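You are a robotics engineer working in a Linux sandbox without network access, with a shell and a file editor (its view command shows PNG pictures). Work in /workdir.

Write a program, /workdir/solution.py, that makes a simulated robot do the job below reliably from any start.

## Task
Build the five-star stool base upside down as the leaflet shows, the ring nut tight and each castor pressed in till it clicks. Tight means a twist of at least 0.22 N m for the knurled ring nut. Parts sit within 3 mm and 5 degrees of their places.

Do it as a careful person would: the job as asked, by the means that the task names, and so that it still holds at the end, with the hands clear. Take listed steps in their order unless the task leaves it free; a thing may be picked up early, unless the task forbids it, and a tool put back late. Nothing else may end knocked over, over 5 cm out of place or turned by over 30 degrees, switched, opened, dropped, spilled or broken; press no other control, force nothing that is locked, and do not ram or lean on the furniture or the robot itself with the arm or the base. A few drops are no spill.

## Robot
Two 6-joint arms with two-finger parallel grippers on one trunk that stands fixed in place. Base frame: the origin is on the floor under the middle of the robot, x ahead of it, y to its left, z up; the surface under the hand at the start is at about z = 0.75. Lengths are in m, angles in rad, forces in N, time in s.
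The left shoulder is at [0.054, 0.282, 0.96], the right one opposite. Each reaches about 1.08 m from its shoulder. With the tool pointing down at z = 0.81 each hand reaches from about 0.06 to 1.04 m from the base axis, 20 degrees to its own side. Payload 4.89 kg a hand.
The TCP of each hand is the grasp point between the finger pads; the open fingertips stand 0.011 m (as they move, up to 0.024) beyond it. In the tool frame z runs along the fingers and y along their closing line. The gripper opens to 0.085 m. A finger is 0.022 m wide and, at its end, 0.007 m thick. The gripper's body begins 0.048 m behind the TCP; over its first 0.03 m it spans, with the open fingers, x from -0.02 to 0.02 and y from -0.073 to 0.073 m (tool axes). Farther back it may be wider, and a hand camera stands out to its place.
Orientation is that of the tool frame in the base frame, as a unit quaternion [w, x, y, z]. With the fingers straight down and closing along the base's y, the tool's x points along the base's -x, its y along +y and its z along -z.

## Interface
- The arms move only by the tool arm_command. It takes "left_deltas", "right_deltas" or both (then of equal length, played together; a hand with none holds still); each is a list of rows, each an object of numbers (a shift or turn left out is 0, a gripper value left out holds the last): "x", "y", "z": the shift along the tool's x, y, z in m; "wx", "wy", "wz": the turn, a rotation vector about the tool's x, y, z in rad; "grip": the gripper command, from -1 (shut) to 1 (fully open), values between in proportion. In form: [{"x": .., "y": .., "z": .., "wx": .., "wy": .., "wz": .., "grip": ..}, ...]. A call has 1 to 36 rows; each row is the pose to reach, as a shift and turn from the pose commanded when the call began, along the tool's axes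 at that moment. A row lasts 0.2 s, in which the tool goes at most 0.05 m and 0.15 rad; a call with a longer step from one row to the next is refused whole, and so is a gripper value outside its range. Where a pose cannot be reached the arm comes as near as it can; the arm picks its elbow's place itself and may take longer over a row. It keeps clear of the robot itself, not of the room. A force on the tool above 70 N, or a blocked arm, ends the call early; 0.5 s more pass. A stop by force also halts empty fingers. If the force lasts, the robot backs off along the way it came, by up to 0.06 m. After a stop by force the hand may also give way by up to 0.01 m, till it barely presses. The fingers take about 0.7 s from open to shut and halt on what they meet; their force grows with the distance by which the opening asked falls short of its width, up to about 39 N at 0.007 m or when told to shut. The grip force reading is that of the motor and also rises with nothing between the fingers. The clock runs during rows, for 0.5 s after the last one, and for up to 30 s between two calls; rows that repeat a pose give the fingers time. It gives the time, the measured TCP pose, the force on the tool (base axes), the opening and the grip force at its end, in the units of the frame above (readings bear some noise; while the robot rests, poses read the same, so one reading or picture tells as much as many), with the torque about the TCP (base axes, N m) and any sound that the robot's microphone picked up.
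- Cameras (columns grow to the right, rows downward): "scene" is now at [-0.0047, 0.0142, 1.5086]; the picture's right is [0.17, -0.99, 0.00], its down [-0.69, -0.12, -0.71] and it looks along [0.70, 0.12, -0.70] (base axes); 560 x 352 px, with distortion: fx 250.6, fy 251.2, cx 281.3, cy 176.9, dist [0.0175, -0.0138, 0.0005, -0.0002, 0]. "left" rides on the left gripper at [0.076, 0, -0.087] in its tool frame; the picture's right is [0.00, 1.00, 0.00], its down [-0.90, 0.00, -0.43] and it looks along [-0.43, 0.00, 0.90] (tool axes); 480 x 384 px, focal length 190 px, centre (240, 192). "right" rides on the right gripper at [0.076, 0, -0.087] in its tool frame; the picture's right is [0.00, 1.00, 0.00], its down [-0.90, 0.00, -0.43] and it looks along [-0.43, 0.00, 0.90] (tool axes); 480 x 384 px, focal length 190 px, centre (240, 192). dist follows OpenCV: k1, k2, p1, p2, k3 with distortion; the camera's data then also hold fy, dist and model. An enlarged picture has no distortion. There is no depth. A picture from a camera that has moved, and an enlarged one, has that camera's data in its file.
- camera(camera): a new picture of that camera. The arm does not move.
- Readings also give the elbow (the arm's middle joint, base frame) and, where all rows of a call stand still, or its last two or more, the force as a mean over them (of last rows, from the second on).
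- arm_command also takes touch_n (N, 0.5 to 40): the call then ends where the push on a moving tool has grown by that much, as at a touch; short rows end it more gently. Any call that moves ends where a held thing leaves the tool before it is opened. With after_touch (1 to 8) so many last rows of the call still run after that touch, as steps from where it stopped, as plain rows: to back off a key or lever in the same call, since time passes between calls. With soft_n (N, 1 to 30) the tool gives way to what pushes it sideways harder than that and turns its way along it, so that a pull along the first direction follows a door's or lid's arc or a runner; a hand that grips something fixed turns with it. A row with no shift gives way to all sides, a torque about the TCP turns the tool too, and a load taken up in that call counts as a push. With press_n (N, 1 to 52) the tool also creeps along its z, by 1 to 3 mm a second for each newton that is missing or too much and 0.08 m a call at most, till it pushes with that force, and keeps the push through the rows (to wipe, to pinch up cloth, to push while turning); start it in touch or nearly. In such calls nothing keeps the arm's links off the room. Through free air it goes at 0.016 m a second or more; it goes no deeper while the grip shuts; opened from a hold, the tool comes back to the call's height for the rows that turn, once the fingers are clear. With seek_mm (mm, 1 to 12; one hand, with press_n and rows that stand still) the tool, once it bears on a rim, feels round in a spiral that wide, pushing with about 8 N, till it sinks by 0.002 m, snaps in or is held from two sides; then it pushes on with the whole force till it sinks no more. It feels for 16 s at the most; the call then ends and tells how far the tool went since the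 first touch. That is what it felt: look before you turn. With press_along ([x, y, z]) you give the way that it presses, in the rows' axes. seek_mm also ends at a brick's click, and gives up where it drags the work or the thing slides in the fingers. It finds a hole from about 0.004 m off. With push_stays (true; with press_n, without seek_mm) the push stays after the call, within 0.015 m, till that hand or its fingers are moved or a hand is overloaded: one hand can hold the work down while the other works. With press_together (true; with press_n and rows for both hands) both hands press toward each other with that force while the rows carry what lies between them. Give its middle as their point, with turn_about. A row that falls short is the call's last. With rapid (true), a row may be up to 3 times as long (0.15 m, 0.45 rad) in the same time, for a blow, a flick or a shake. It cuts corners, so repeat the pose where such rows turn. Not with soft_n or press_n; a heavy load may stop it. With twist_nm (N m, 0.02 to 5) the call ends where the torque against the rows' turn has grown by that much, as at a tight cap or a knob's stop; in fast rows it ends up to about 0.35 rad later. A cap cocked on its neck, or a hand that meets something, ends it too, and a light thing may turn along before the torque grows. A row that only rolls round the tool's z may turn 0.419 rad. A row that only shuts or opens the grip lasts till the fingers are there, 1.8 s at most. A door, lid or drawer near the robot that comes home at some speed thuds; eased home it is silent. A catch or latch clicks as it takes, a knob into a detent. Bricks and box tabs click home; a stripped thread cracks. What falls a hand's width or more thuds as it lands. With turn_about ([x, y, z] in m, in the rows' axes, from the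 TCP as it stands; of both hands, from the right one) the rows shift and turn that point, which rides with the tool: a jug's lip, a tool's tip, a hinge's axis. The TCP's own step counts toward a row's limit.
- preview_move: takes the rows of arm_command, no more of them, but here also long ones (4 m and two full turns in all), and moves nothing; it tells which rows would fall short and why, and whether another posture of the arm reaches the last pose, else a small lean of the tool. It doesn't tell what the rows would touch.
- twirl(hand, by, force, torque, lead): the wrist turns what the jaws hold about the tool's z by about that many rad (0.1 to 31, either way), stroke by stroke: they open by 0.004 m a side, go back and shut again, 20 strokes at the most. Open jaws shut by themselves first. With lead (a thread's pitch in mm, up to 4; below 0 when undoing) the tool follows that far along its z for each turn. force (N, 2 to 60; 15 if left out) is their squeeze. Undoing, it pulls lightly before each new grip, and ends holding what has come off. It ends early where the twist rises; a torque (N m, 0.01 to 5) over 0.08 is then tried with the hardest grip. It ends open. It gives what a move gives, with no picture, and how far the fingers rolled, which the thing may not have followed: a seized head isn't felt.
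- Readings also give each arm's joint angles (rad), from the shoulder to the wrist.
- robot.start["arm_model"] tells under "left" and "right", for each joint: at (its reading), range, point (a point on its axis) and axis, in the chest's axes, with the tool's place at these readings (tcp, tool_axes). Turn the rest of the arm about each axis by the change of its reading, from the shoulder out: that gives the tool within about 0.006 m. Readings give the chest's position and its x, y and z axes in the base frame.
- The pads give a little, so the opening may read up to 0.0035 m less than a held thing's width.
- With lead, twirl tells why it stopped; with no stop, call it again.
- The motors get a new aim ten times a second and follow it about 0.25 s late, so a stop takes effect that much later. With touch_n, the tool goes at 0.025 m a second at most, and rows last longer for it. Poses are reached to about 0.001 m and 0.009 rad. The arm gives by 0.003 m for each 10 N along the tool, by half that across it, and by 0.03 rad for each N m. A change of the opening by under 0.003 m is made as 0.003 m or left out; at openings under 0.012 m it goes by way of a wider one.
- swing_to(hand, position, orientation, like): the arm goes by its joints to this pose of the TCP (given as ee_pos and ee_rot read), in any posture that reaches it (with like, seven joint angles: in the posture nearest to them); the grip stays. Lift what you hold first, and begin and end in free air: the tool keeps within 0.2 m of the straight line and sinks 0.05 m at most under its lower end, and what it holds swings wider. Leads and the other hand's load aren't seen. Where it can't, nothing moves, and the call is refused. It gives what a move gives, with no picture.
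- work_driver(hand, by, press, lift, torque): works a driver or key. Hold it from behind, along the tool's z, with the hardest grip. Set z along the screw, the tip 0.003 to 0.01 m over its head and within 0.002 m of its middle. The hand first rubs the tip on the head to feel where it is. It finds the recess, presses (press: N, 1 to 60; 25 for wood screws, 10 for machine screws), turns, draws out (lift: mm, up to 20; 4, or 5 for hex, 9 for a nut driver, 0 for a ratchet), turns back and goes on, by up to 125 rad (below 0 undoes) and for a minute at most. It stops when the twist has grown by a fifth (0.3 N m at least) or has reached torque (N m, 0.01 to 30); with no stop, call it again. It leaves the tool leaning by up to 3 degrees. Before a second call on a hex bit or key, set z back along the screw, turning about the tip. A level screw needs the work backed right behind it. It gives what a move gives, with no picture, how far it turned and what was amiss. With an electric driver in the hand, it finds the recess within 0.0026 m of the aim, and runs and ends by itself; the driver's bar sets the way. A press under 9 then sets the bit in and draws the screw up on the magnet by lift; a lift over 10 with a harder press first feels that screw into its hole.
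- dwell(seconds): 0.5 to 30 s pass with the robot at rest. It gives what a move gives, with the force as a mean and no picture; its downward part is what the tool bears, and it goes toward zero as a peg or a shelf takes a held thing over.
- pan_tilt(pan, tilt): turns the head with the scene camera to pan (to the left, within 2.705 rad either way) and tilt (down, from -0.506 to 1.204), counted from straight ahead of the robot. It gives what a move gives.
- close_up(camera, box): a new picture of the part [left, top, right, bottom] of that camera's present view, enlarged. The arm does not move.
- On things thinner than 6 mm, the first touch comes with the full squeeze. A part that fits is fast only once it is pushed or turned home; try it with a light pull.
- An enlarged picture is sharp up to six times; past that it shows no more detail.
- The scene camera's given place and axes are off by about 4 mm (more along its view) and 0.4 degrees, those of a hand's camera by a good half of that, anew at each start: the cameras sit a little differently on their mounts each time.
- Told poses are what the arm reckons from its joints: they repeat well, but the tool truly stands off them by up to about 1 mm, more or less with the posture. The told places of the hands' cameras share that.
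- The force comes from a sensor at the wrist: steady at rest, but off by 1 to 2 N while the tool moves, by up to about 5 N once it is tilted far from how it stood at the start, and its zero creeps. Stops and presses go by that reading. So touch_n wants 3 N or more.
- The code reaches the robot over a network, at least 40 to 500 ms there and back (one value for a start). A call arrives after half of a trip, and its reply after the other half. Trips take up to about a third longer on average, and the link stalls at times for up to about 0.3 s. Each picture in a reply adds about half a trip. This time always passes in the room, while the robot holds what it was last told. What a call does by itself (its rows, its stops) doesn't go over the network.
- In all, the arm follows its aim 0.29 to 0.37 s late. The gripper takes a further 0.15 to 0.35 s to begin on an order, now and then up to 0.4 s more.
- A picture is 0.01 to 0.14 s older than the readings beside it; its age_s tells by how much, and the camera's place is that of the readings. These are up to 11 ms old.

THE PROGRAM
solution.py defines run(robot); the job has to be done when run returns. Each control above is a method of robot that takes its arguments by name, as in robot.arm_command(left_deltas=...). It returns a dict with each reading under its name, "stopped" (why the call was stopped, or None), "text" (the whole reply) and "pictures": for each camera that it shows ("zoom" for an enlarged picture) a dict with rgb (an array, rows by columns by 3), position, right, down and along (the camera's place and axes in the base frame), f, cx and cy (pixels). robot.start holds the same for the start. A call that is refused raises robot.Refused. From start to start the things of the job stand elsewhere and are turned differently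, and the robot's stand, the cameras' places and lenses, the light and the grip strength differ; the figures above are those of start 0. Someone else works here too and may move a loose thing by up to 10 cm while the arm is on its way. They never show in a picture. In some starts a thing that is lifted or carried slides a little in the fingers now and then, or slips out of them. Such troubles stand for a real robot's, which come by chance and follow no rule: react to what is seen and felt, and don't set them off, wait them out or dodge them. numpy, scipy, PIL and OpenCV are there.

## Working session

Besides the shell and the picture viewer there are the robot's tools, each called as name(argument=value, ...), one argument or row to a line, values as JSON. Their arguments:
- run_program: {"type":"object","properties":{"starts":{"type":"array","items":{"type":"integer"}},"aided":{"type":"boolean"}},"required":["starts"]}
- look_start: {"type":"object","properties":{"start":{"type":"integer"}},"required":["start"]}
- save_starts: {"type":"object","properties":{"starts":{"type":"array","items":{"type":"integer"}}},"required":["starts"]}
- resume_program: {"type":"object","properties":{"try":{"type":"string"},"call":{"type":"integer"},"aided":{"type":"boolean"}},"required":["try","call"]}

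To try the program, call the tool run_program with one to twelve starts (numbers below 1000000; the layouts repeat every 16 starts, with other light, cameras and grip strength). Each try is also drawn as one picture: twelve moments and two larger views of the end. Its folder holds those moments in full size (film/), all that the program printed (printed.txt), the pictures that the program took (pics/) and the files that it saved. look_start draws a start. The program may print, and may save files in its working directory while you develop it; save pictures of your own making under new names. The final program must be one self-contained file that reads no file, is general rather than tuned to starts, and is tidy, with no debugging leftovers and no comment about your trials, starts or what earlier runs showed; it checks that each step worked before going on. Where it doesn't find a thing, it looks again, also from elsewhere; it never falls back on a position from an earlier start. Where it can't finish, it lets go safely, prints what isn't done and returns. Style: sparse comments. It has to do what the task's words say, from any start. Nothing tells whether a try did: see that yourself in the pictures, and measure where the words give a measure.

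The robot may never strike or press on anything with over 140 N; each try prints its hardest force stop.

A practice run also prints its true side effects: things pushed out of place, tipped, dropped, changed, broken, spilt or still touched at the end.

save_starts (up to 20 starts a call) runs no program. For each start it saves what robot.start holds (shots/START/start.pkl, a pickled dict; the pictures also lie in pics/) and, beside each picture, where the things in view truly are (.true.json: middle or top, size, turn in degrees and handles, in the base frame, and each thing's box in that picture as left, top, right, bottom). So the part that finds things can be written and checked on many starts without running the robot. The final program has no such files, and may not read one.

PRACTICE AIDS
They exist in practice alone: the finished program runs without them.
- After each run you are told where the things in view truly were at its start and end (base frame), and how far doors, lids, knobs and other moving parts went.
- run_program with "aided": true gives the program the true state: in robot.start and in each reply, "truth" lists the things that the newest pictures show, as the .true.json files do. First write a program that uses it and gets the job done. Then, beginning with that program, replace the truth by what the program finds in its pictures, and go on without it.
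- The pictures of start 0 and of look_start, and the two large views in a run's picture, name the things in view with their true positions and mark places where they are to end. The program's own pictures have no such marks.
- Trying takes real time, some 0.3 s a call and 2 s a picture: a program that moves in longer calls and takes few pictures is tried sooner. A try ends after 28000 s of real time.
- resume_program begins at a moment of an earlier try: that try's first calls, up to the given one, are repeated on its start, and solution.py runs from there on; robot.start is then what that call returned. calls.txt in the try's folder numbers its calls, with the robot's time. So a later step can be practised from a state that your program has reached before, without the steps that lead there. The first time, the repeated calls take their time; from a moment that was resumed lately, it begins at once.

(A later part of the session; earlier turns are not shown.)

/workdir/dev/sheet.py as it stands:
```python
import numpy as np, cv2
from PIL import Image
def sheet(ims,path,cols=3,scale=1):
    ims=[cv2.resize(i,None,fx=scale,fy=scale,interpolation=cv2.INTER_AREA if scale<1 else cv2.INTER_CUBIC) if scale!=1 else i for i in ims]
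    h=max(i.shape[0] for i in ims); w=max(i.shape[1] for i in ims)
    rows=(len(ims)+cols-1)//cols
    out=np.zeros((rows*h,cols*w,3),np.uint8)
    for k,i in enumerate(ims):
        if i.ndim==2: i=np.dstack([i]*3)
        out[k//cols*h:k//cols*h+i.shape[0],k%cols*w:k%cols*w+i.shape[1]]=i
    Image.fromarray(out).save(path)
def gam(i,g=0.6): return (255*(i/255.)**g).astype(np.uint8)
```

View /workdir/pics/a.png

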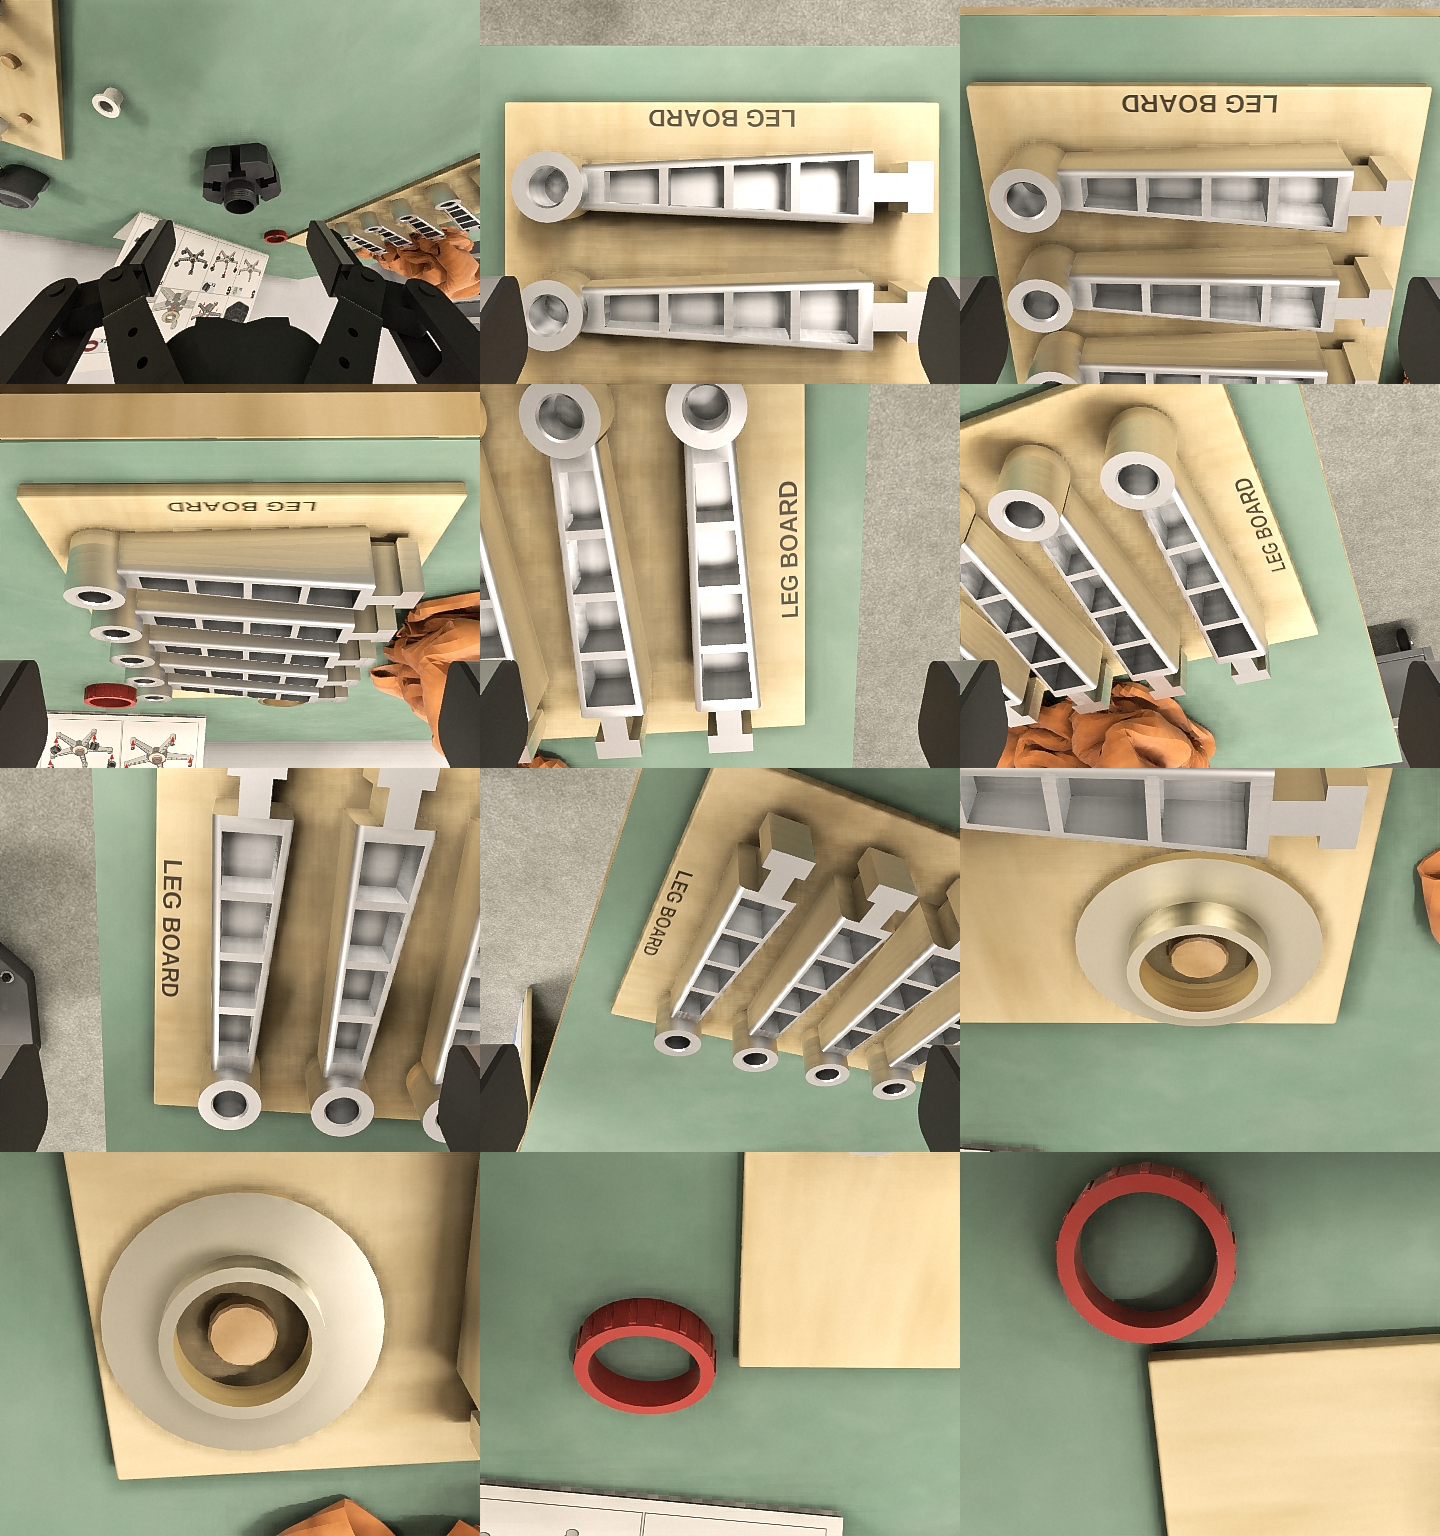

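View /workdir/pics/b.png

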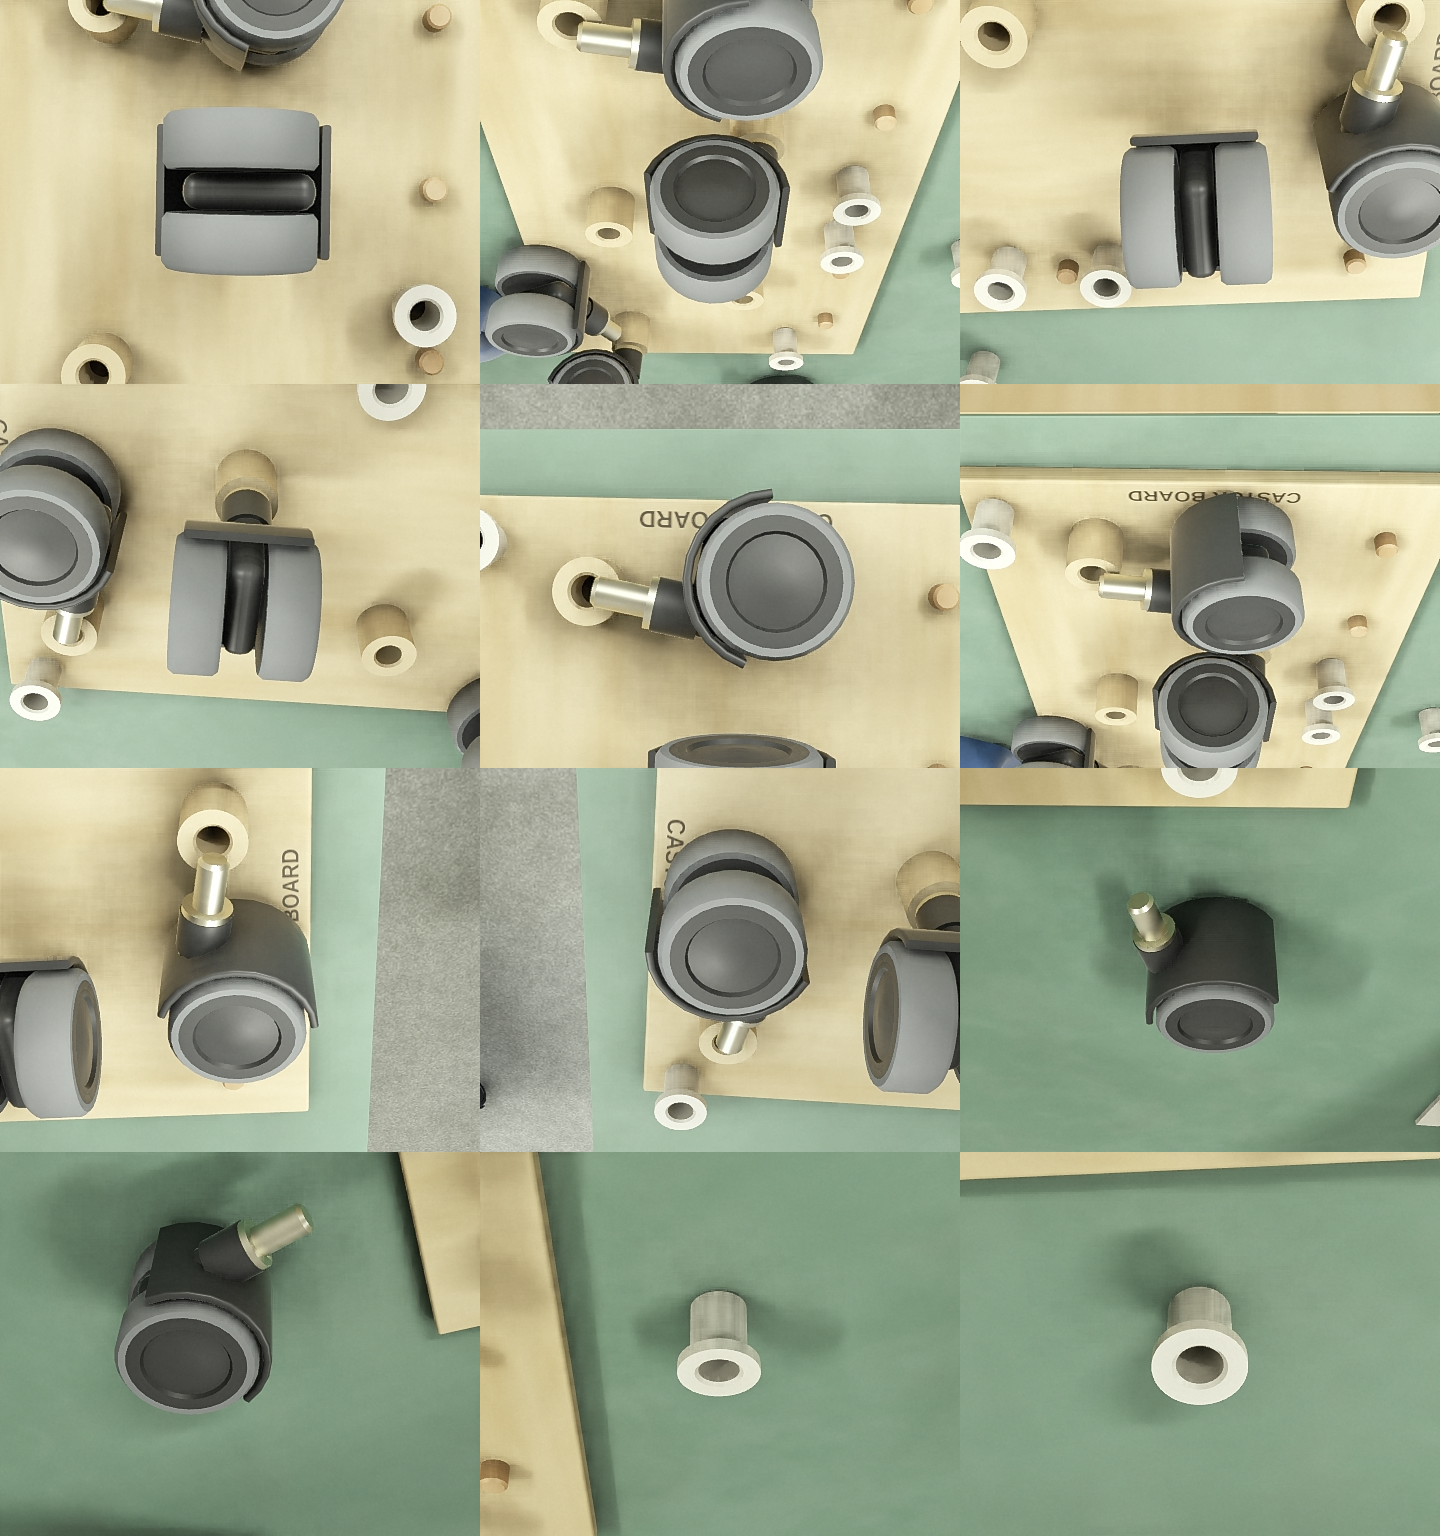

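```bash
cd /workdir/dev; cat > dimfit.py <<'E'
"""Dev tool: fits part dimensions + camera mount to pictures."""
import numpy as np, cv2, pickle
from scipy.spatial.transform import Rotation as Rot
from scipy.ndimage import map_coordinates
from sheet import *
np.set_printoptions(precision=4,suppress=True,linewidth=200)
def rv(w): return Rot.from_rotvec(w).as_matrix()
def circle(r,z,n=60,c=(0,0),a0=0,a1=2*np.pi):
    a=a0+(np.arange(n)+.5)/n*(a1-a0)
    return np.c_[c[0]+r*np.cos(a),c[1]+r*np.sin(a),z+0*a,-np.sin(a),np.cos(a),0*a]
def seg(p,q,n=6):
    p=np.array(p,float);q=np.array(q,float);t=(np.arange(n)[:,None]+.7)/(n+.4)
    return np.c_[p+t*(q-p),np.tile((q-p)/np.linalg.norm(q-p),(n,1))]
def sil(r,z0,z1,eye,n=8,c=(0,0),r1=None):
    r1=r if r1 is None else r1
    e=eye[:2]-c;d=np.linalg.norm(e);a=np.arctan2(e[1],e[0]);re=r+(r1-r)*(eye[2]-z0)/(z1-z0);b=np.arccos(np.clip(re/d,-1,1))
    return np.vstack([seg([c[0]+r*np.cos(a+s*b),c[1]+r*np.sin(a+s*b),z0],[c[0]+r1*np.cos(a+s*b),c[1]+r1*np.sin(a+s*b),z1],n) for s in(-1,1)])
def tf(E,R,t=(0,0,0)): return np.c_[E[:,:3]@R.T+t,E[:,3:]@R.T]
def cam(s,P):
    R=np.c_[s['right'],s['down'],s['along']];h=s['hand'][0]
    g=lambda k:P.get(h+k,0)
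    return R@rv(np.array([g('_wx'),g('_wy'),g('_wz')])*1e-3),s['position']*1e3+R@[g('_x'),g('_y'),g('_z')],s['f']*(1+g('_f')*1e-3)
def opose(P,o): return rv(np.radians([P.get(o+'rx',0),P.get(o+'ry',0),0]))@rv([0,0,np.radians(P.get(o+'yaw',0))])@rv([np.radians(P.get(o+'roll',0)),0,0]),np.array([P[o+'x'],P[o+'y'],P[o+'z']])
def proj(s,P,vis=False):
    model,inside,o=s['obj']
    Rc,c,f=cam(s,P);R,t=opose(P,o);eye=R.T@(c-t)
    E0=model(P,eye);E=tf(tf(E0,R,t-c),Rc.T)
    pr=lambda X:X[:,:2]/X[:,2:]*f+[s['cx']+P.get('pp',0),s['cy']+P.get('pp',0)]
    u=pr(E[:,:3])
    if not vis: return u
    d=pr(E[:,:3]+E[:,3:]*.1)-u;L=np.linalg.norm(d,axis=1,keepdims=True);d/=L+1e-12
    ray=eye-E0[:,:3];ray/=np.linalg.norm(ray,axis=1,keepdims=True)
    X=E0[:,None,:3]+ray[:,None]*np.arange(0.7,70,.7)[None,:,None]
    ok=~inside(P,X[...,0],X[...,1],X[...,2]).any(1)&(L[:,0]>.025*f/E[:,2])
    H,W=s['rgb'].shape[:2]
    ok&=(u[:,0]>4)&(u[:,0]<W-5)&(u[:,1]>4)&(u[:,1]<H-5)
    return u,np.c_[-d[:,1],d[:,0]],ok
def search(s,u,n,rng):
    if 'g' not in s:
        im=cv2.GaussianBlur(np.sqrt(s['rgb'].astype(np.float32)+4)*16,(0,0),.8)
        s['g']=np.dstack([cv2.Sobel(im,-1,1,0)/8,cv2.Sobel(im,-1,0,1)/8])
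    t=np.arange(-rng,rng+.01,.25);Q=(u[:,None]+n[:,None]*t[None,:,None]).astype(np.float32)
    gx=cv2.remap(s['g'][...,:3].copy(),Q[...,0],Q[...,1],cv2.INTER_CUBIC);gy=cv2.remap(s['g'][...,3:].copy(),Q[...,0],Q[...,1],cv2.INTER_CUBIC)
    m=np.linalg.norm(gx*n[:,0,None,None]+gy*n[:,1,None,None],axis=2);o=np.linalg.norm(-gx*n[:,1,None,None]+gy*n[:,0,None,None],axis=2)
    pk=np.zeros_like(m,bool);pk[:,1:-1]=(m[:,1:-1]>=m[:,:-2])&(m[:,1:-1]>m[:,2:])
    sc=np.where(pk&(m>4)&(o<.5*m),np.sqrt(m)*np.exp(-(t/rng)**2),0);k=sc.argmax(1)
    return u+n*t[k][:,None],sc.max(1)>0
def fit(S,P,free,rngs=(12,8,5,3,2,2),prior=None):
    P=dict(P)
    for rng in rngs:
        M=[]
        for s in S:
            u,n,ok=proj(s,P,True);q,f=search(s,u,n,rng);M.append((q,n,ok&f))
        res=lambda P:np.concatenate([((proj(s,P)-q)*n).sum(1)[ok] for s,(q,n,ok) in zip(S,M)])
        r=res(P);J=np.array([(res({**P,k:P.get(k,0)+1e-3})-r)/1e-3 for k in free]).T
        dx=np.zeros(len(free))
        for i in range(10):
            w=1/(1+((r+J@dx)/(rng*.2))**2)**(1 if i<5 else 2);A=J.T@(J*w[:,None])+np.eye(len(free))*.05;dx=-np.linalg.solve(A,J.T@(w*r))
        for k,d in zip(free,dx):P[k]=P.get(k,0)+d
    sd=np.sqrt(np.diag(np.linalg.inv(A)))
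    print('n',len(r),'med',np.median(abs(r+J@dx)).round(3),' '.join(f'{k}={P[k]:.2f}'+(f'(±{e:.1f})' if e>.15 else '') for k,e in zip(free,sd)))
    return P
def draw(S,P,path,cols=3,scale=1,g=.7):
    out=[]
    for s in S:
        im=cv2.resize(gam(s['rgb'],g),None,fx=scale,fy=scale,interpolation=cv2.INTER_CUBIC);u,n,ok=proj(s,P,True);q,f=search(s,u,n,1.5)
        for a,b in zip(u[ok],f[ok]): cv2.circle(im,tuple((((a+.5)*scale-.5)*16).astype(int)),14,(0,255,0) if b else (255,0,0),-1,cv2.LINE_AA,4)
        out.append(im)
    sheet(out,path,cols)
def hub(P,eye):
    A,C,nw,pw,p0,p1,H=[P[k] for k in 'A C nw pw p0 p1 H'.split()]
    a=np.pi/5;yc=(C-A*np.cos(a))/np.sin(a)
    half=[(p0,pw),(p1,pw),(p1,nw),(A,nw),(A,yc)]
    pts=[(x,-y) for x,y in half[::-1]]+half+[tuple((rv([0,0,2*a])@[A,-yc,0])[:2])]
    E=[seg([*p,H],[*q,H],n) for p,q,n in zip(pts,pts[1:],[10,5,2,5,10,5,2,5,10,5])]
    E+=[seg([A,-yc,0],[A,yc,0],20),seg([*pts[-2],0],[*pts[-1],0],5)]+[seg([A,s*y,4],[A,s*y,H],8) for s in(-1,1) for y in (nw,yc)]
    E=np.vstack(E);E=[tf(E,rv([0,0,2*a*k])) for k in range(5)]
    return np.vstack(E+[circle(P['ri'],P['T']),circle(P['ro'],P['T']),sil(P['rs'],H,H+12,eye)])
def hub_in(P,x,y,z,e=.15):
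    r=np.hypot(x,y);a=abs((np.arctan2(y,x)+np.pi/5)%(2*np.pi/5)-np.pi/5);u=r*np.cos(a);v=r*np.sin(a)
    body=(u<P['A']-e)&(r*np.cos(a-np.pi/5)<P['C']-e)&(z<P['H']-e)&~((z>4)&(u>P['p0']-e)&((v<P['nw']+e)|(u<P['p1']+e)&(v<P['pw']+e)))
    return (body|(r<P['ro']-e)&(z<P['T']-e)|(r<P['rs']-e)&(z<P['T']-2))&(r>P['ri']+e)&(z>0)
E
cat > f1.py <<'E'
from dimfit import *
S=pickle.load(open('../runs/003_start0/shots.pkl','rb'))
H=[s for s in S if s['name']=='hub']
for s in H:s['obj']=(hub,hub_in,'h')
P=dict(A=52,C=61,nw=6.5,pw=11.5,p0=27.5,p1=39.5,H=36,T=66,ri=18,ro=20.5,rs=22,hx=823,hy=167,hz=750,hyaw=-49-90)
P['hx']-=4.5*np.cos(np.radians(41));P['hy']-=4.5*np.sin(np.radians(41))
C=['l_x','l_y','l_z','l_wx','l_wy','l_wz']
P=fit(H,P,['hx','hy','hyaw','l_x','l_y'],(20,15,10,8))
P=fit(H,P,['hx','hy','hz','hyaw']+C+'A C nw pw p0 p1 H T ri ro rs'.split(),(8,6,5,4,3,2,2))
P2=fit(H,P,['hx','hy','hz','hyaw','l_f','pp']+C+'A C nw pw p0 p1 H T ri ro rs'.split(),(3,2,2))
for s in H: fit([s],P,['hx','hy','hz','hyaw'],(3,2,2))
draw([H[1],H[5],H[7],H[8]],P,'../pics/a.png',2,1.5)
pickle.dump(P,open('P1.pkl','wb'))
E
python3 f1.py
```

```text
n 4183 med 1.258 hx=819.37 hy=164.56 hyaw=-138.60 l_x=0.73 l_y=1.10
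n 4099 med 0.25 hx=819.41 hy=164.59 hz=751.90 hyaw=-138.57 l_x=0.31(±0.2) l_y=0.33(±0.2) l_z=1.53(±0.3) l_wx=-3.49(±0.7) l_wy=1.50(±0.7) l_wz=-0.53(±1.0) A=52.36 C=60.18 nw=6.48 pw=11.40 p0=27.24 p1=39.10 H=34.36 T=64.14 ri=18.67 ro=18.67 rs=22.42
n 4098 med 0.248 hx=819.40 hy=164.59 hz=751.97 hyaw=-138.54 l_f=-7.49(±3.3) pp=2.75(±1.1) l_x=0.40(±0.2) l_y=0.50(±0.2) l_z=3.37(±0.9) l_wx=-6.87(±1.5) l_wy=5.26(±1.5) l_wz=-0.94(±1.0) A=52.38 C=60.21 nw=6.47 pw=11.40 p0=27.24 p1=39.12 H=34.27 T=64.06 ri=18.67 ro=18.67 rs=22.43
n 408 med 0.01 hx=819.47 hy=164.52 hz=751.88(±0.2) hyaw=-138.56
n 403 med 0.24 hx=819.65 hy=164.57 hz=751.83(±0.2) hyaw=-138.54
n 392 med 0.005 hx=819.38 hy=164.74 hz=751.65(±0.2) hyaw=-138.56
n 392 med 0.008 hx=819.39 hy=164.52 hz=751.86(±0.2) hyaw=-138.54
n 509 med 0.237 hx=819.38 hy=164.54 hz=751.74(±0.2) hyaw=-138.56
n 512 med 0.248 hx=819.45 hy=164.68 hz=751.75(±0.2) hyaw=-138.57
n 498 med 0.233 hx=819.40 hy=164.57 hz=752.07 hyaw=-138.54
n 512 med 0.243 hx=819.36 hy=164.49 hz=752.01(±0.2) hyaw=-138.55
n 480 med 0.25 hx=819.19 hy=164.39 hz=752.13 hyaw=-138.61
```

View /workdir/pics/a.png

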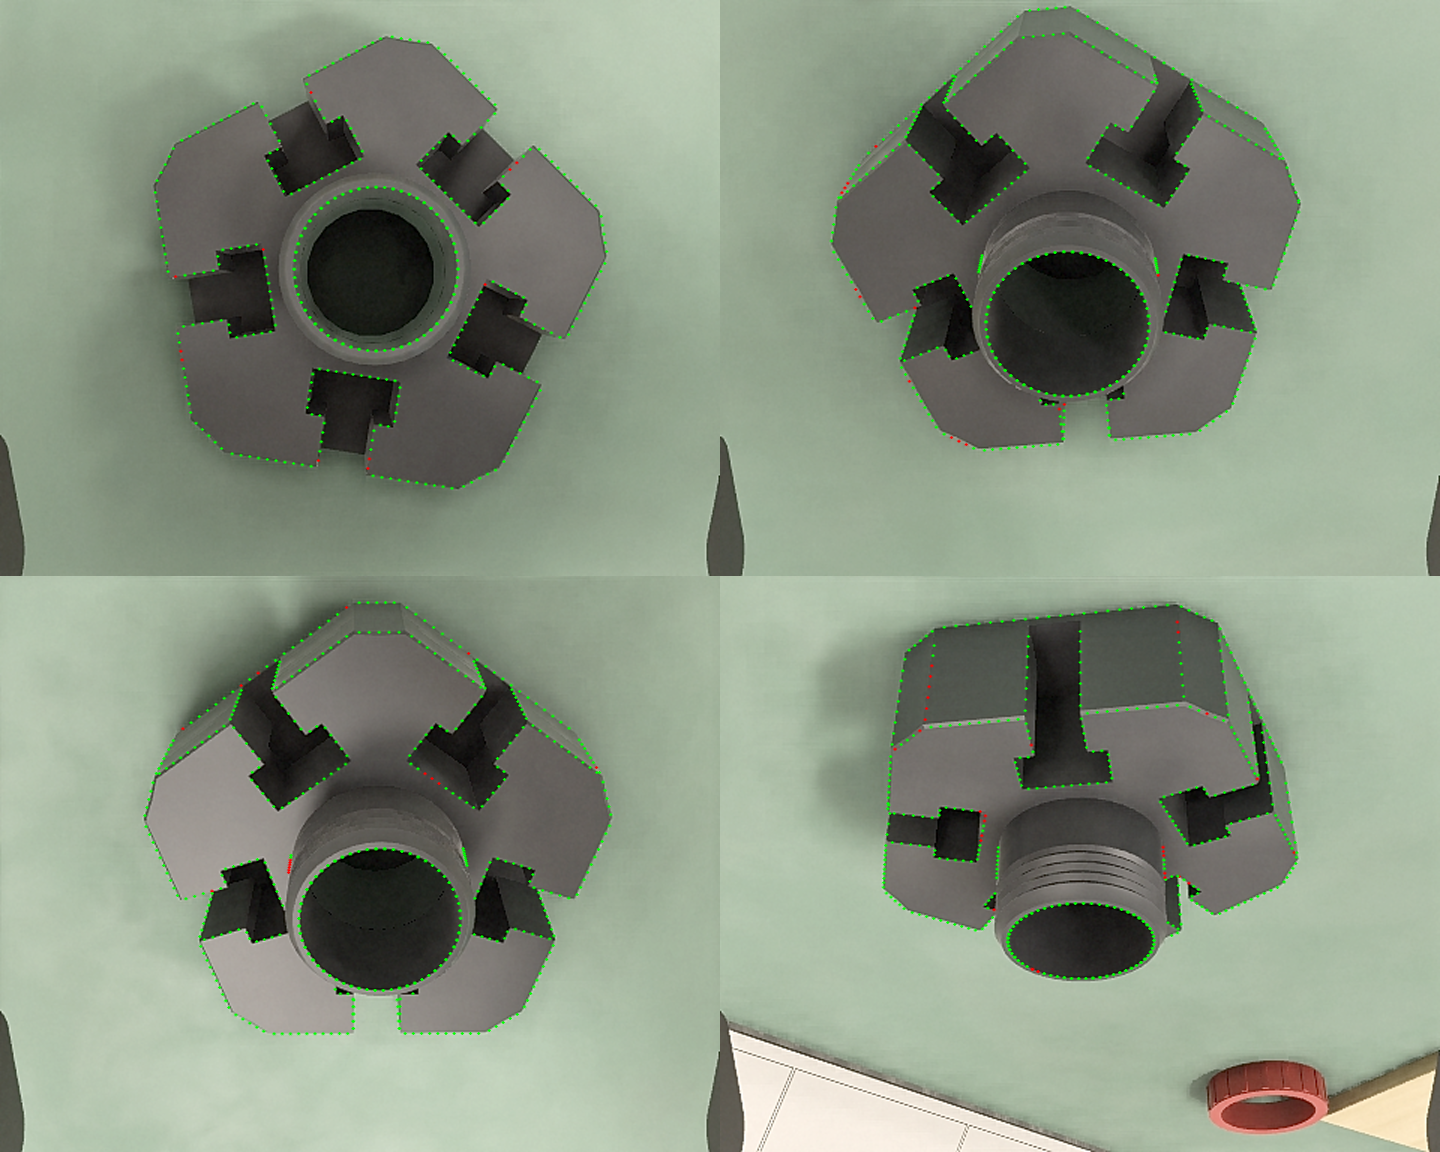

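```bash
cd /workdir/dev; cat >> dimfit.py <<'E'
def leg(P,eye):
    g=lambda k:P['L'+k];B=194;H=g('H');h0,h1,hw,nw,x0=g('h0'),g('h1'),g('hw'),g('nw'),g('x0')
    w=lambda x:g('w0')+(g('w1')-g('w0'))*(x-54)/126; top=lambda x:g('t0')+(g('t1')-g('t0'))*(x-54)/126
    E=[circle(g('rb'),g('Hb'),40,(B,0)),circle(g('rh'),g('Hb'),30,(B,0)),sil(g('rb2'),3,34,eye,8,(B,0)),seg([h0,-hw,H],[h0,hw,H],10)]
    for s in(-1,1):
        E+=[seg([h0,s*hw,H],[h1,s*hw,H],5),seg([h1,s*hw,H],[h1,s*nw,H],2),seg([h1,s*nw,H],[x0,s*nw,H],6),seg([x0,s*nw,top(x0)],[x0,s*w(x0),top(x0)],4),seg([x0,s*w(x0),top(x0)-1],[178,s*w(178),top(178)-1],30),seg([h0,s*hw,8],[h0,s*hw,H],6),seg([x0,s*w(x0),3],[x0,s*w(x0),33],6)]
    for i in range(4):
        a=g('c0')+i*g('cp');b=a+g('cl');wa=w(a)-g('wall');wb=w(b)-g('wall')
        E+=[seg([a,-wa,top(a)],[a,wa,top(a)],6),seg([b,-wb,top(b)],[b,wb,top(b)],6)]+[seg([a,s*wa,top(a)],[b,s*wb,top(b)],7) for s in(-1,1)]
    return np.vstack(E)
def leg_in(P,x,y,z,e=.3):
    g=lambda k:P['L'+k];y=abs(y);w=g('w0')+(g('w1')-g('w0'))*(x-54)/126; top=g('t0')+(g('t1')-g('t0'))*(x-54)/126
    return (z>0)&((np.hypot(x-194,y)<g('rb')-e)&(z<g('Hb')-e)|(x>g('x0')+e)&(x<190)&(y<w-e)&(z<top-1-e)|(x>g('h0')+e)&(z<g('H')-e)&((x<g('h1')-e)&(y<g('hw')-e)|(x<56)&(y<g('nw')-e)))
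def plate(P,eye):
    g=lambda k:P['P'+k]
    return np.vstack([circle(g('R'),g('t'),80),circle(g('ro'),g('H')),circle(g('ri'),g('H')),circle(g('ri'),0)])
def plate_in(P,x,y,z,e=.2):
    g=lambda k:P['P'+k];r=np.hypot(x,y);return (z>e)&(r>g('ri')+e)&((r<g('R')-e)&(z<g('t')-e)|(r<g('ro')-e)&(z<g('H')-e))
def nut(P,eye):
    g=lambda k:P['N'+k]
    return np.vstack([circle(g('ro'),g('H')),circle(g('ri'),g('H')),circle(g('ri'),0),circle(g('ro'),0)])
def nut_in(P,x,y,z,e=.2):
    g=lambda k:P['N'+k];r=np.hypot(x,y);return (z>e)&(r>g('ri')+e)&(r<g('ro')-e)&(z<g('H')-e)
def sleeve(P,eye):
    g=lambda k:P['S'+k]
    return np.vstack([circle(g('R'),g('H')),circle(g('R'),g('H')-g('t')),circle(g('ri'),g('H')-g('ch')),circle(g('r0'),0),sil(g('r'),2,g('H')-g('t'),eye,12)])
def sleeve_in(P,x,y,z,e=.1):
    g=lambda k:P['S'+k];r=np.hypot(x,y);return (z>e)&(z<g('H')-e)&(r>g('ri')+e+np.maximum(0,z-g('H')+g('ch')))&((r<g('r')-e)|(r<g('R')-e)&(z>g('H')-g('t')+e))
# castor frame here: z = wheel axis, origin wheel middle, stem along -x at y=off
RY=rv([0,-np.pi/2,0])
def castor(P,eye):
    g=lambda k:P['C'+k];E=[]
    for s in(-1,1):
        E+=[circle(g('r1'),s*g('W')),circle(g('r2'),s*g('W2')),circle(g('rh'),s*g('Wh'),30,a0=np.radians(115),a1=np.radians(245)),sil(g('r'),s*9,s*21,eye,5)]
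    e=RY.T@eye;c=(0,g('off'))
    St=[sil(g('rs'),g('c1')+1,g('tip')-2,e,10,c),circle(g('rt'),g('tip'),20,c),circle(g('rc'),g('c1'),30,c),circle(g('rc'),g('c0'),30,c),sil(g('rn0'),26,g('c0'),e,8,c,g('rn1'))]
    return np.vstack(E+[tf(np.vstack(St),RY)])
def castor_in(P,x,y,z,e=.3):
    g=lambda k:P['C'+k];r=np.hypot(x,y);q=np.hypot(y-g('off'),z)
    return (r<g('r2')-e)&(abs(z)<min(g('W'),g('W2'))-e)|(r<g('rh')-e)&(abs(z)<g('Wh')-e)&(x<-8)|(x<0)&((q<g('rt')-e)&(-x<g('tip')-e)|(q<g('rc')-e)&(-x<g('c1')-e))
E
cat > f2.py <<'E'
from dimfit import *
S=pickle.load(open('../runs/003_start0/shots.pkl','rb'));P=pickle.load(open('P1.pkl','rb'))
def sel(n,*o):
    H=[s for s in S if s['name']==n]
    for s in H:s['obj']=o
    return H
def add(p,**k): P.update({p+a:b for a,b in k.items()}); return [p+a for a in k]
L=sel('leg',leg,leg_in,'g')
k=add('L',H=36,Hb=36,h0=28,h1=38.7,hw=11,nw=6,x0=53.5,w0=15,w1=11,t0=36,t1=27,rb=15.3,rb2=16,rh=8.6,c0=59,cp=28.5,cl=25,wall=3);k.remove('LH')
o=add('g',x=607,y=524+119,z=759,yaw=-90)
P=fit(L,P,o,(8,6,4));P=fit(L,P,o+k,(6,5,4,3,2,2))
PL=sel('plate',plate,plate_in,'p')[:3];k=add('P',R=49,t=4,ro=28,ri=23,H=16);o=add('p',x=922,y=570,z=759)
P=fit(PL,P,o,(10,6,4));P=fit(PL,P,o+k,(6,5,4,3,2,2))
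N=sel('nut',nut,nut_in,'n')[1:];k=add('N',ro=29,ri=23,H=14);o=add('n',x=961,y=381,z=750)
s=N[0];Rc,c,f=cam(s,P);d=Rc@[(645-480-240)/f,(1363-1152-192)/f,1];P['nx'],P['ny']=(c+d*(764-c[2])/d[2])[:2]
P=fit(N,P,o,(12,10,6,4));P=fit(N,P,o+k,(6,5,4,3,2,2))
SL=sel('sleeve',sleeve,sleeve_in,'s')[1:];k=add('S',R=11.5,H=23.5,t=4,ri=5.3,ch=1,r=8,r0=7.5);o=add('s',x=796,y=-11,z=750)
C1=sel('cside',castor,castor_in,'a');C2=sel('cside2',castor,castor_in,'b')[1:3];C3=sel('cup',castor,castor_in,'u')
kc=add('C',r1=20.5,r2=24.3,r=25,W=24.5,W2=24.3,rh=29,Wh=21,off=12,rs=5,rt=4,tip=58,c1=40,c0=38,rc=8,rn0=9,rn1=8)
def at(s,u,v,z):
    Rc,c,f=cam(s,P);d=Rc@[(u-240)/f,(v-192)/f,1];return (c+d*(z-c[2])/d[2])
p=at(C1[0],774-480,581-384,808);oa=add('a',x=p[0],y=p[1],z=784,yaw=78,roll=180,rx=0,ry=0);oa.remove('aroll')
p=at(C2[0],1214-960,1020-768,799);ob=add('b',x=p[0],y=p[1],z=774.5,yaw=14,roll=180);ob.remove('broll')
C=['r_x','r_y','r_z','r_wx','r_wy','r_wz']
P=fit(SL+C1+C2,P,o+oa+ob+C[:2],(14,10,8,6));P=fit(SL+C1+C2,P,o+oa+ob+C+k+kc,(6,5,4,4,3,2,2))
draw([L[0],L[2],L[6],PL[1],N[0],SL[0],C1[0],C1[2],C2[1]],P,'../pics/a.png',3,1,1)
pickle.dump(P,open('P2.pkl','wb'))
E
python3 f2.py
```

```text
n 1913 med 1.073 gx=607.47 gy=642.70 gz=758.47 gyaw=-90.15
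n 1878 med 0.254 gx=607.16 gy=643.85 gz=758.99 gyaw=-90.07 LHb=33.81 Lh0=28.72 Lh1=39.71(±0.2) Lhw=10.94 Lnw=6.06 Lx0=54.19 Lw0=14.64 Lw1=9.39 Lt0=35.89 Lt1=24.39 Lrb=15.35 Lrb2=15.22 Lrh=7.93 Lc0=60.56 Lcp=28.69 Lcl=24.54 Lwall=2.67
n 566 med 0.653 px=922.25 py=569.87 pz=758.83
n 566 med 0.244 px=921.92 py=569.84 pz=760.59 PR=48.44 Pt=2.79(±0.2) Pro=27.71 Pri=22.86 PH=14.62
n 471 med 1.199 nx=970.44 ny=379.20 nz=751.30
n 519 med 0.253 nx=970.77 ny=379.28 nz=751.74 Nro=28.17 Nri=22.61 NH=13.88
n 1809 med 0.967 sx=796.18 sy=-10.51 sz=750.16 ax=593.46 ay=-147.25 az=784.60 ayaw=77.07 arx=-2.15 ary=-0.44 bx=1015.72 by=-106.31 bz=776.95 byaw=18.53 r_x=-2.48 r_y=1.27
n 1627 med 0.239 sx=796.20 sy=-10.56 sz=751.52(±0.2) ax=593.60 ay=-147.33 az=785.00 ayaw=76.74(±0.5) arx=-2.10 ary=0.26 bx=1015.56(±0.2) by=-106.79 bz=778.04(±0.2) byaw=17.73(±0.5) r_x=-1.61(±0.2) r_y=-0.79(±0.2) r_z=3.70(±1.7) r_wx=-8.36(±1.0) r_wy=-3.05(±0.7) r_wz=1.32(±2.0) SR=11.41 SH=22.32(±0.2) St=3.50 Sri=5.63 Sch=1.00 Sr=7.95 Sr0=7.76 Cr1=20.59 Cr2=24.50(±0.2) Cr=24.54(±0.2) CW=23.77(±0.2) CW2=22.13(±0.2) Crh=28.89(±0.2) CWh=20.63(±0.2) Coff=11.76(±0.4) Crs=5.03 Crt=4.51(±0.2) Ctip=57.16(±0.4) Cc1=38.78(±0.3) Cc0=35.76(±0.3) Crc=8.25 Crn0=7.61(±0.5) Crn1=8.58(±0.3)
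```

View /workdir/pics/a.png

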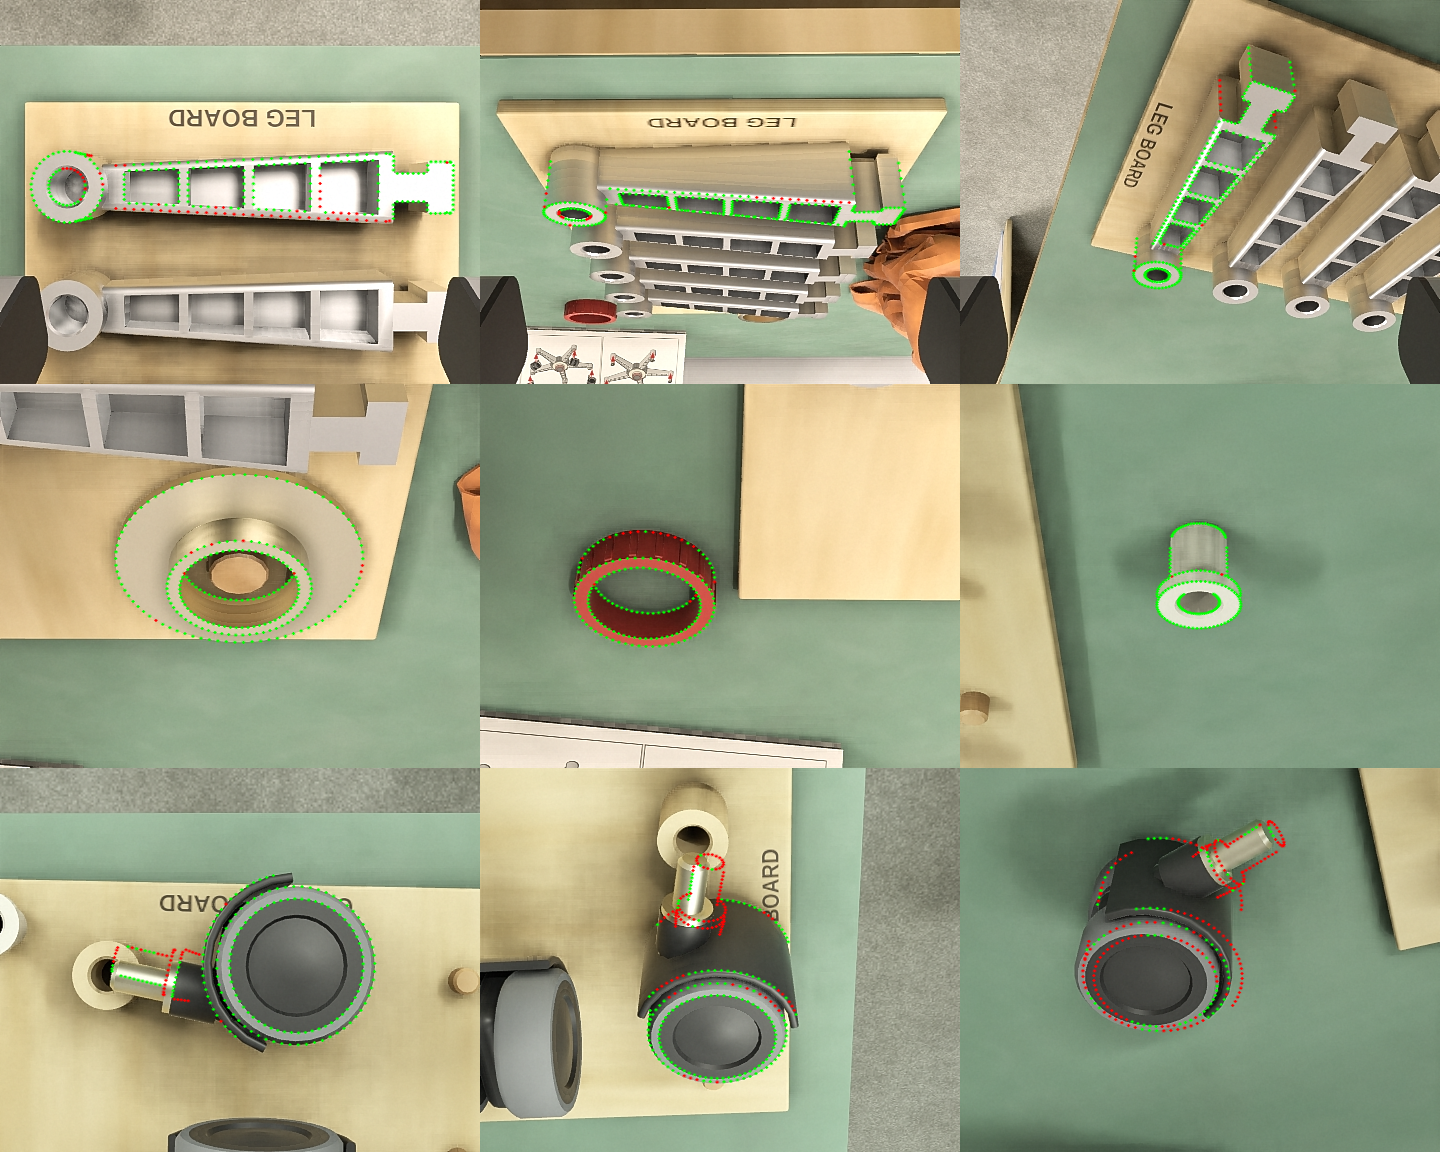

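```bash
cd /workdir/dev; cat > f3.py <<'E'
from dimfit import *
import dimfit
S=pickle.load(open('../runs/003_start0/shots.pkl','rb'));P=pickle.load(open('P2.pkl','rb'))
def castor(P,eye):
    g=lambda k:P['C'+k];E=[]
    for s in(-1,1):
        E+=[circle(g('r0'),s*g('W'),40),circle(g('r1'),s*g('W')),circle(g('r2'),s*g('W2')),circle(g('r2'),s*g('W3')),circle(g('rh'),s*g('Wh'),30,a0=np.radians(g('a0')),a1=np.radians(g('a1'))),sil(g('r'),s*10,s*20,eye,5)]
    for a in np.radians([g('a0'),g('a1')]):
        p=np.array([np.cos(a),np.sin(a)])*g('rh');E.append(seg([*p,-20],[*p,20],10))
    e=RY.T@eye;c=(0,g('off'))
    St=[sil(g('rs'),g('c1')+1,g('tip')-2,e,10,c),circle(g('rt'),g('tip'),20,c),circle(g('rc'),g('c1'),30,c),circle(g('rc'),g('c0'),30,c),sil(g('rn0'),26,g('c0'),e,8,c,g('rn1'))]
    return np.vstack(E+[tf(np.vstack(St),RY)])
def castor_in(P,x,y,z,e=.3):
    g=lambda k:P['C'+k];r=np.hypot(x,y);q=np.hypot(y-g('off'),z);a=np.degrees(np.arctan2(y,x))%360
    return (r<g('r2')-e)&(abs(z)<g('W2')-e)&(abs(z)>g('W3')+e)|(r<g('r2')-2)&(abs(z)<g('W')-e)&(abs(z)>g('W3')-1)|(r<18)&(abs(z)<10)|(r<g('rh')-e)&(r>26)&(abs(z)<g('Wh')-e)&(a>g('a0'))&(a<g('a1'))|(x<0)&((q<g('rt')-e)&(-x<g('tip')-e)|(q<g('rc')-e)&(-x<g('c1')-e))
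def sel(n,*o):
    H=[s for s in S if s['name']==n]
    for s in H:s['obj']=o
    return H
def add(p,**k): P.update({p+a:b for a,b in k.items()}); return [p+a for a in k]
SL=sel('sleeve',sleeve,sleeve_in,'s')[1:];k=add('S',R=11.5,H=23.5,t=4,ri=5.3,r=8,r0=7.5);o=add('s',x=796,y=-11,z=750)
C1=sel('cside',castor,castor_in,'a');C2=sel('cside2',castor,castor_in,'b')[1:3];C3=sel('cup',castor,castor_in,'u')
kc=add('C',r0=15.3,r1=20.7,r2=24.5,r=25,W=24.5,W2=22.8,W3=8,rh=29,Wh=21,off=16,rs=5,rt=4,tip=58,c1=40,c0=37,rc=8.2,rn0=9.3,rn1=8.2,a0=97,a1=263)
def at(s,u,v,z):
    Rc,c,f=cam(s,P);d=Rc@[(u-240)/f,(v-192)/f,1];return (c+d*(z-c[2])/d[2])
p=at(C1[0],774-480,581-384,808);oa=add('a',x=p[0],y=p[1],z=784,yaw=78,roll=180,rx=0,ry=0);oa.remove('aroll')
p=at(C2[0],1214-960,1020-768,799);ob=add('b',x=p[0],y=p[1],z=774.5,yaw=14,roll=180);ob.remove('broll')
ou=add('u',x=668,y=-158,z=820,ry=-90,yaw=0,roll=180,rx=0)
C=['r_x','r_y','r_z','r_wx','r_wy','r_wz']
P=fit(C3,P,ou[:3],(14,10,8,6))
P=fit(SL+C1+C2+C3,P,o+oa+ob+ou[:-1]+C[:2],(14,10,8,6));P=fit(SL+C1+C2+C3,P,o+oa+ob+ou[:-1]+C+k+kc,(6,5,4,4,3,2,2))
draw(C3+[C1[0],C1[1],C1[2],C2[0],C2[1]],P,'../pics/a.png',3,1,.8)
pickle.dump(P,open('P3.pkl','wb'))
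E
python3 f3.py
```

```text
n 711 med 0.997 ux=669.00 uy=-158.69 uz=819.00
n 3110 med 0.776 sx=796.20 sy=-10.53 sz=750.49 ax=593.80 ay=-147.34 az=784.64 ayaw=77.79 arx=-2.18 ary=-0.06 bx=1019.30 by=-106.33 bz=775.22 byaw=13.58 ux=668.49 uy=-158.83 uz=819.37 ury=-90.53 uyaw=-1.69(±0.3) uroll=178.63 r_x=-1.57 r_y=-0.76
n 2899 med 0.247 sx=796.21 sy=-10.57 sz=750.75(±0.3) ax=593.82 ay=-147.16 az=784.44 ayaw=77.79(±0.3) arx=-2.17 ary=-0.08 bx=1019.71 by=-106.27 bz=774.77 byaw=13.78(±0.3) ux=668.27 uy=-158.93 uz=819.52 ury=-90.67(±0.2) uyaw=-9.31(±0.4) uroll=178.76 r_x=-2.06(±0.2) r_y=0.15(±0.2) r_z=-0.34(±1.0) r_wx=-4.42(±0.9) r_wy=-1.30(±0.6) r_wz=2.87(±1.5) SR=11.56 SH=23.06(±0.3) St=3.55 Sri=5.71 Sr=8.05 Sr0=7.61(±0.2) Cr0=15.91 Cr1=20.91 Cr2=24.85 Cr=25.01 CW=24.66 CW2=23.13 CW3=6.84 Crh=29.31 CWh=21.32 Coff=15.92(±0.2) Crs=5.39 Crt=4.12 Ctip=58.20(±0.2) Cc1=39.11(±0.2) Cc0=36.56(±0.2) Crc=8.99 Crn0=8.85(±0.2) Crn1=9.39(±0.2) Ca0=98.30(±0.4) Ca1=256.36(±0.5)
```

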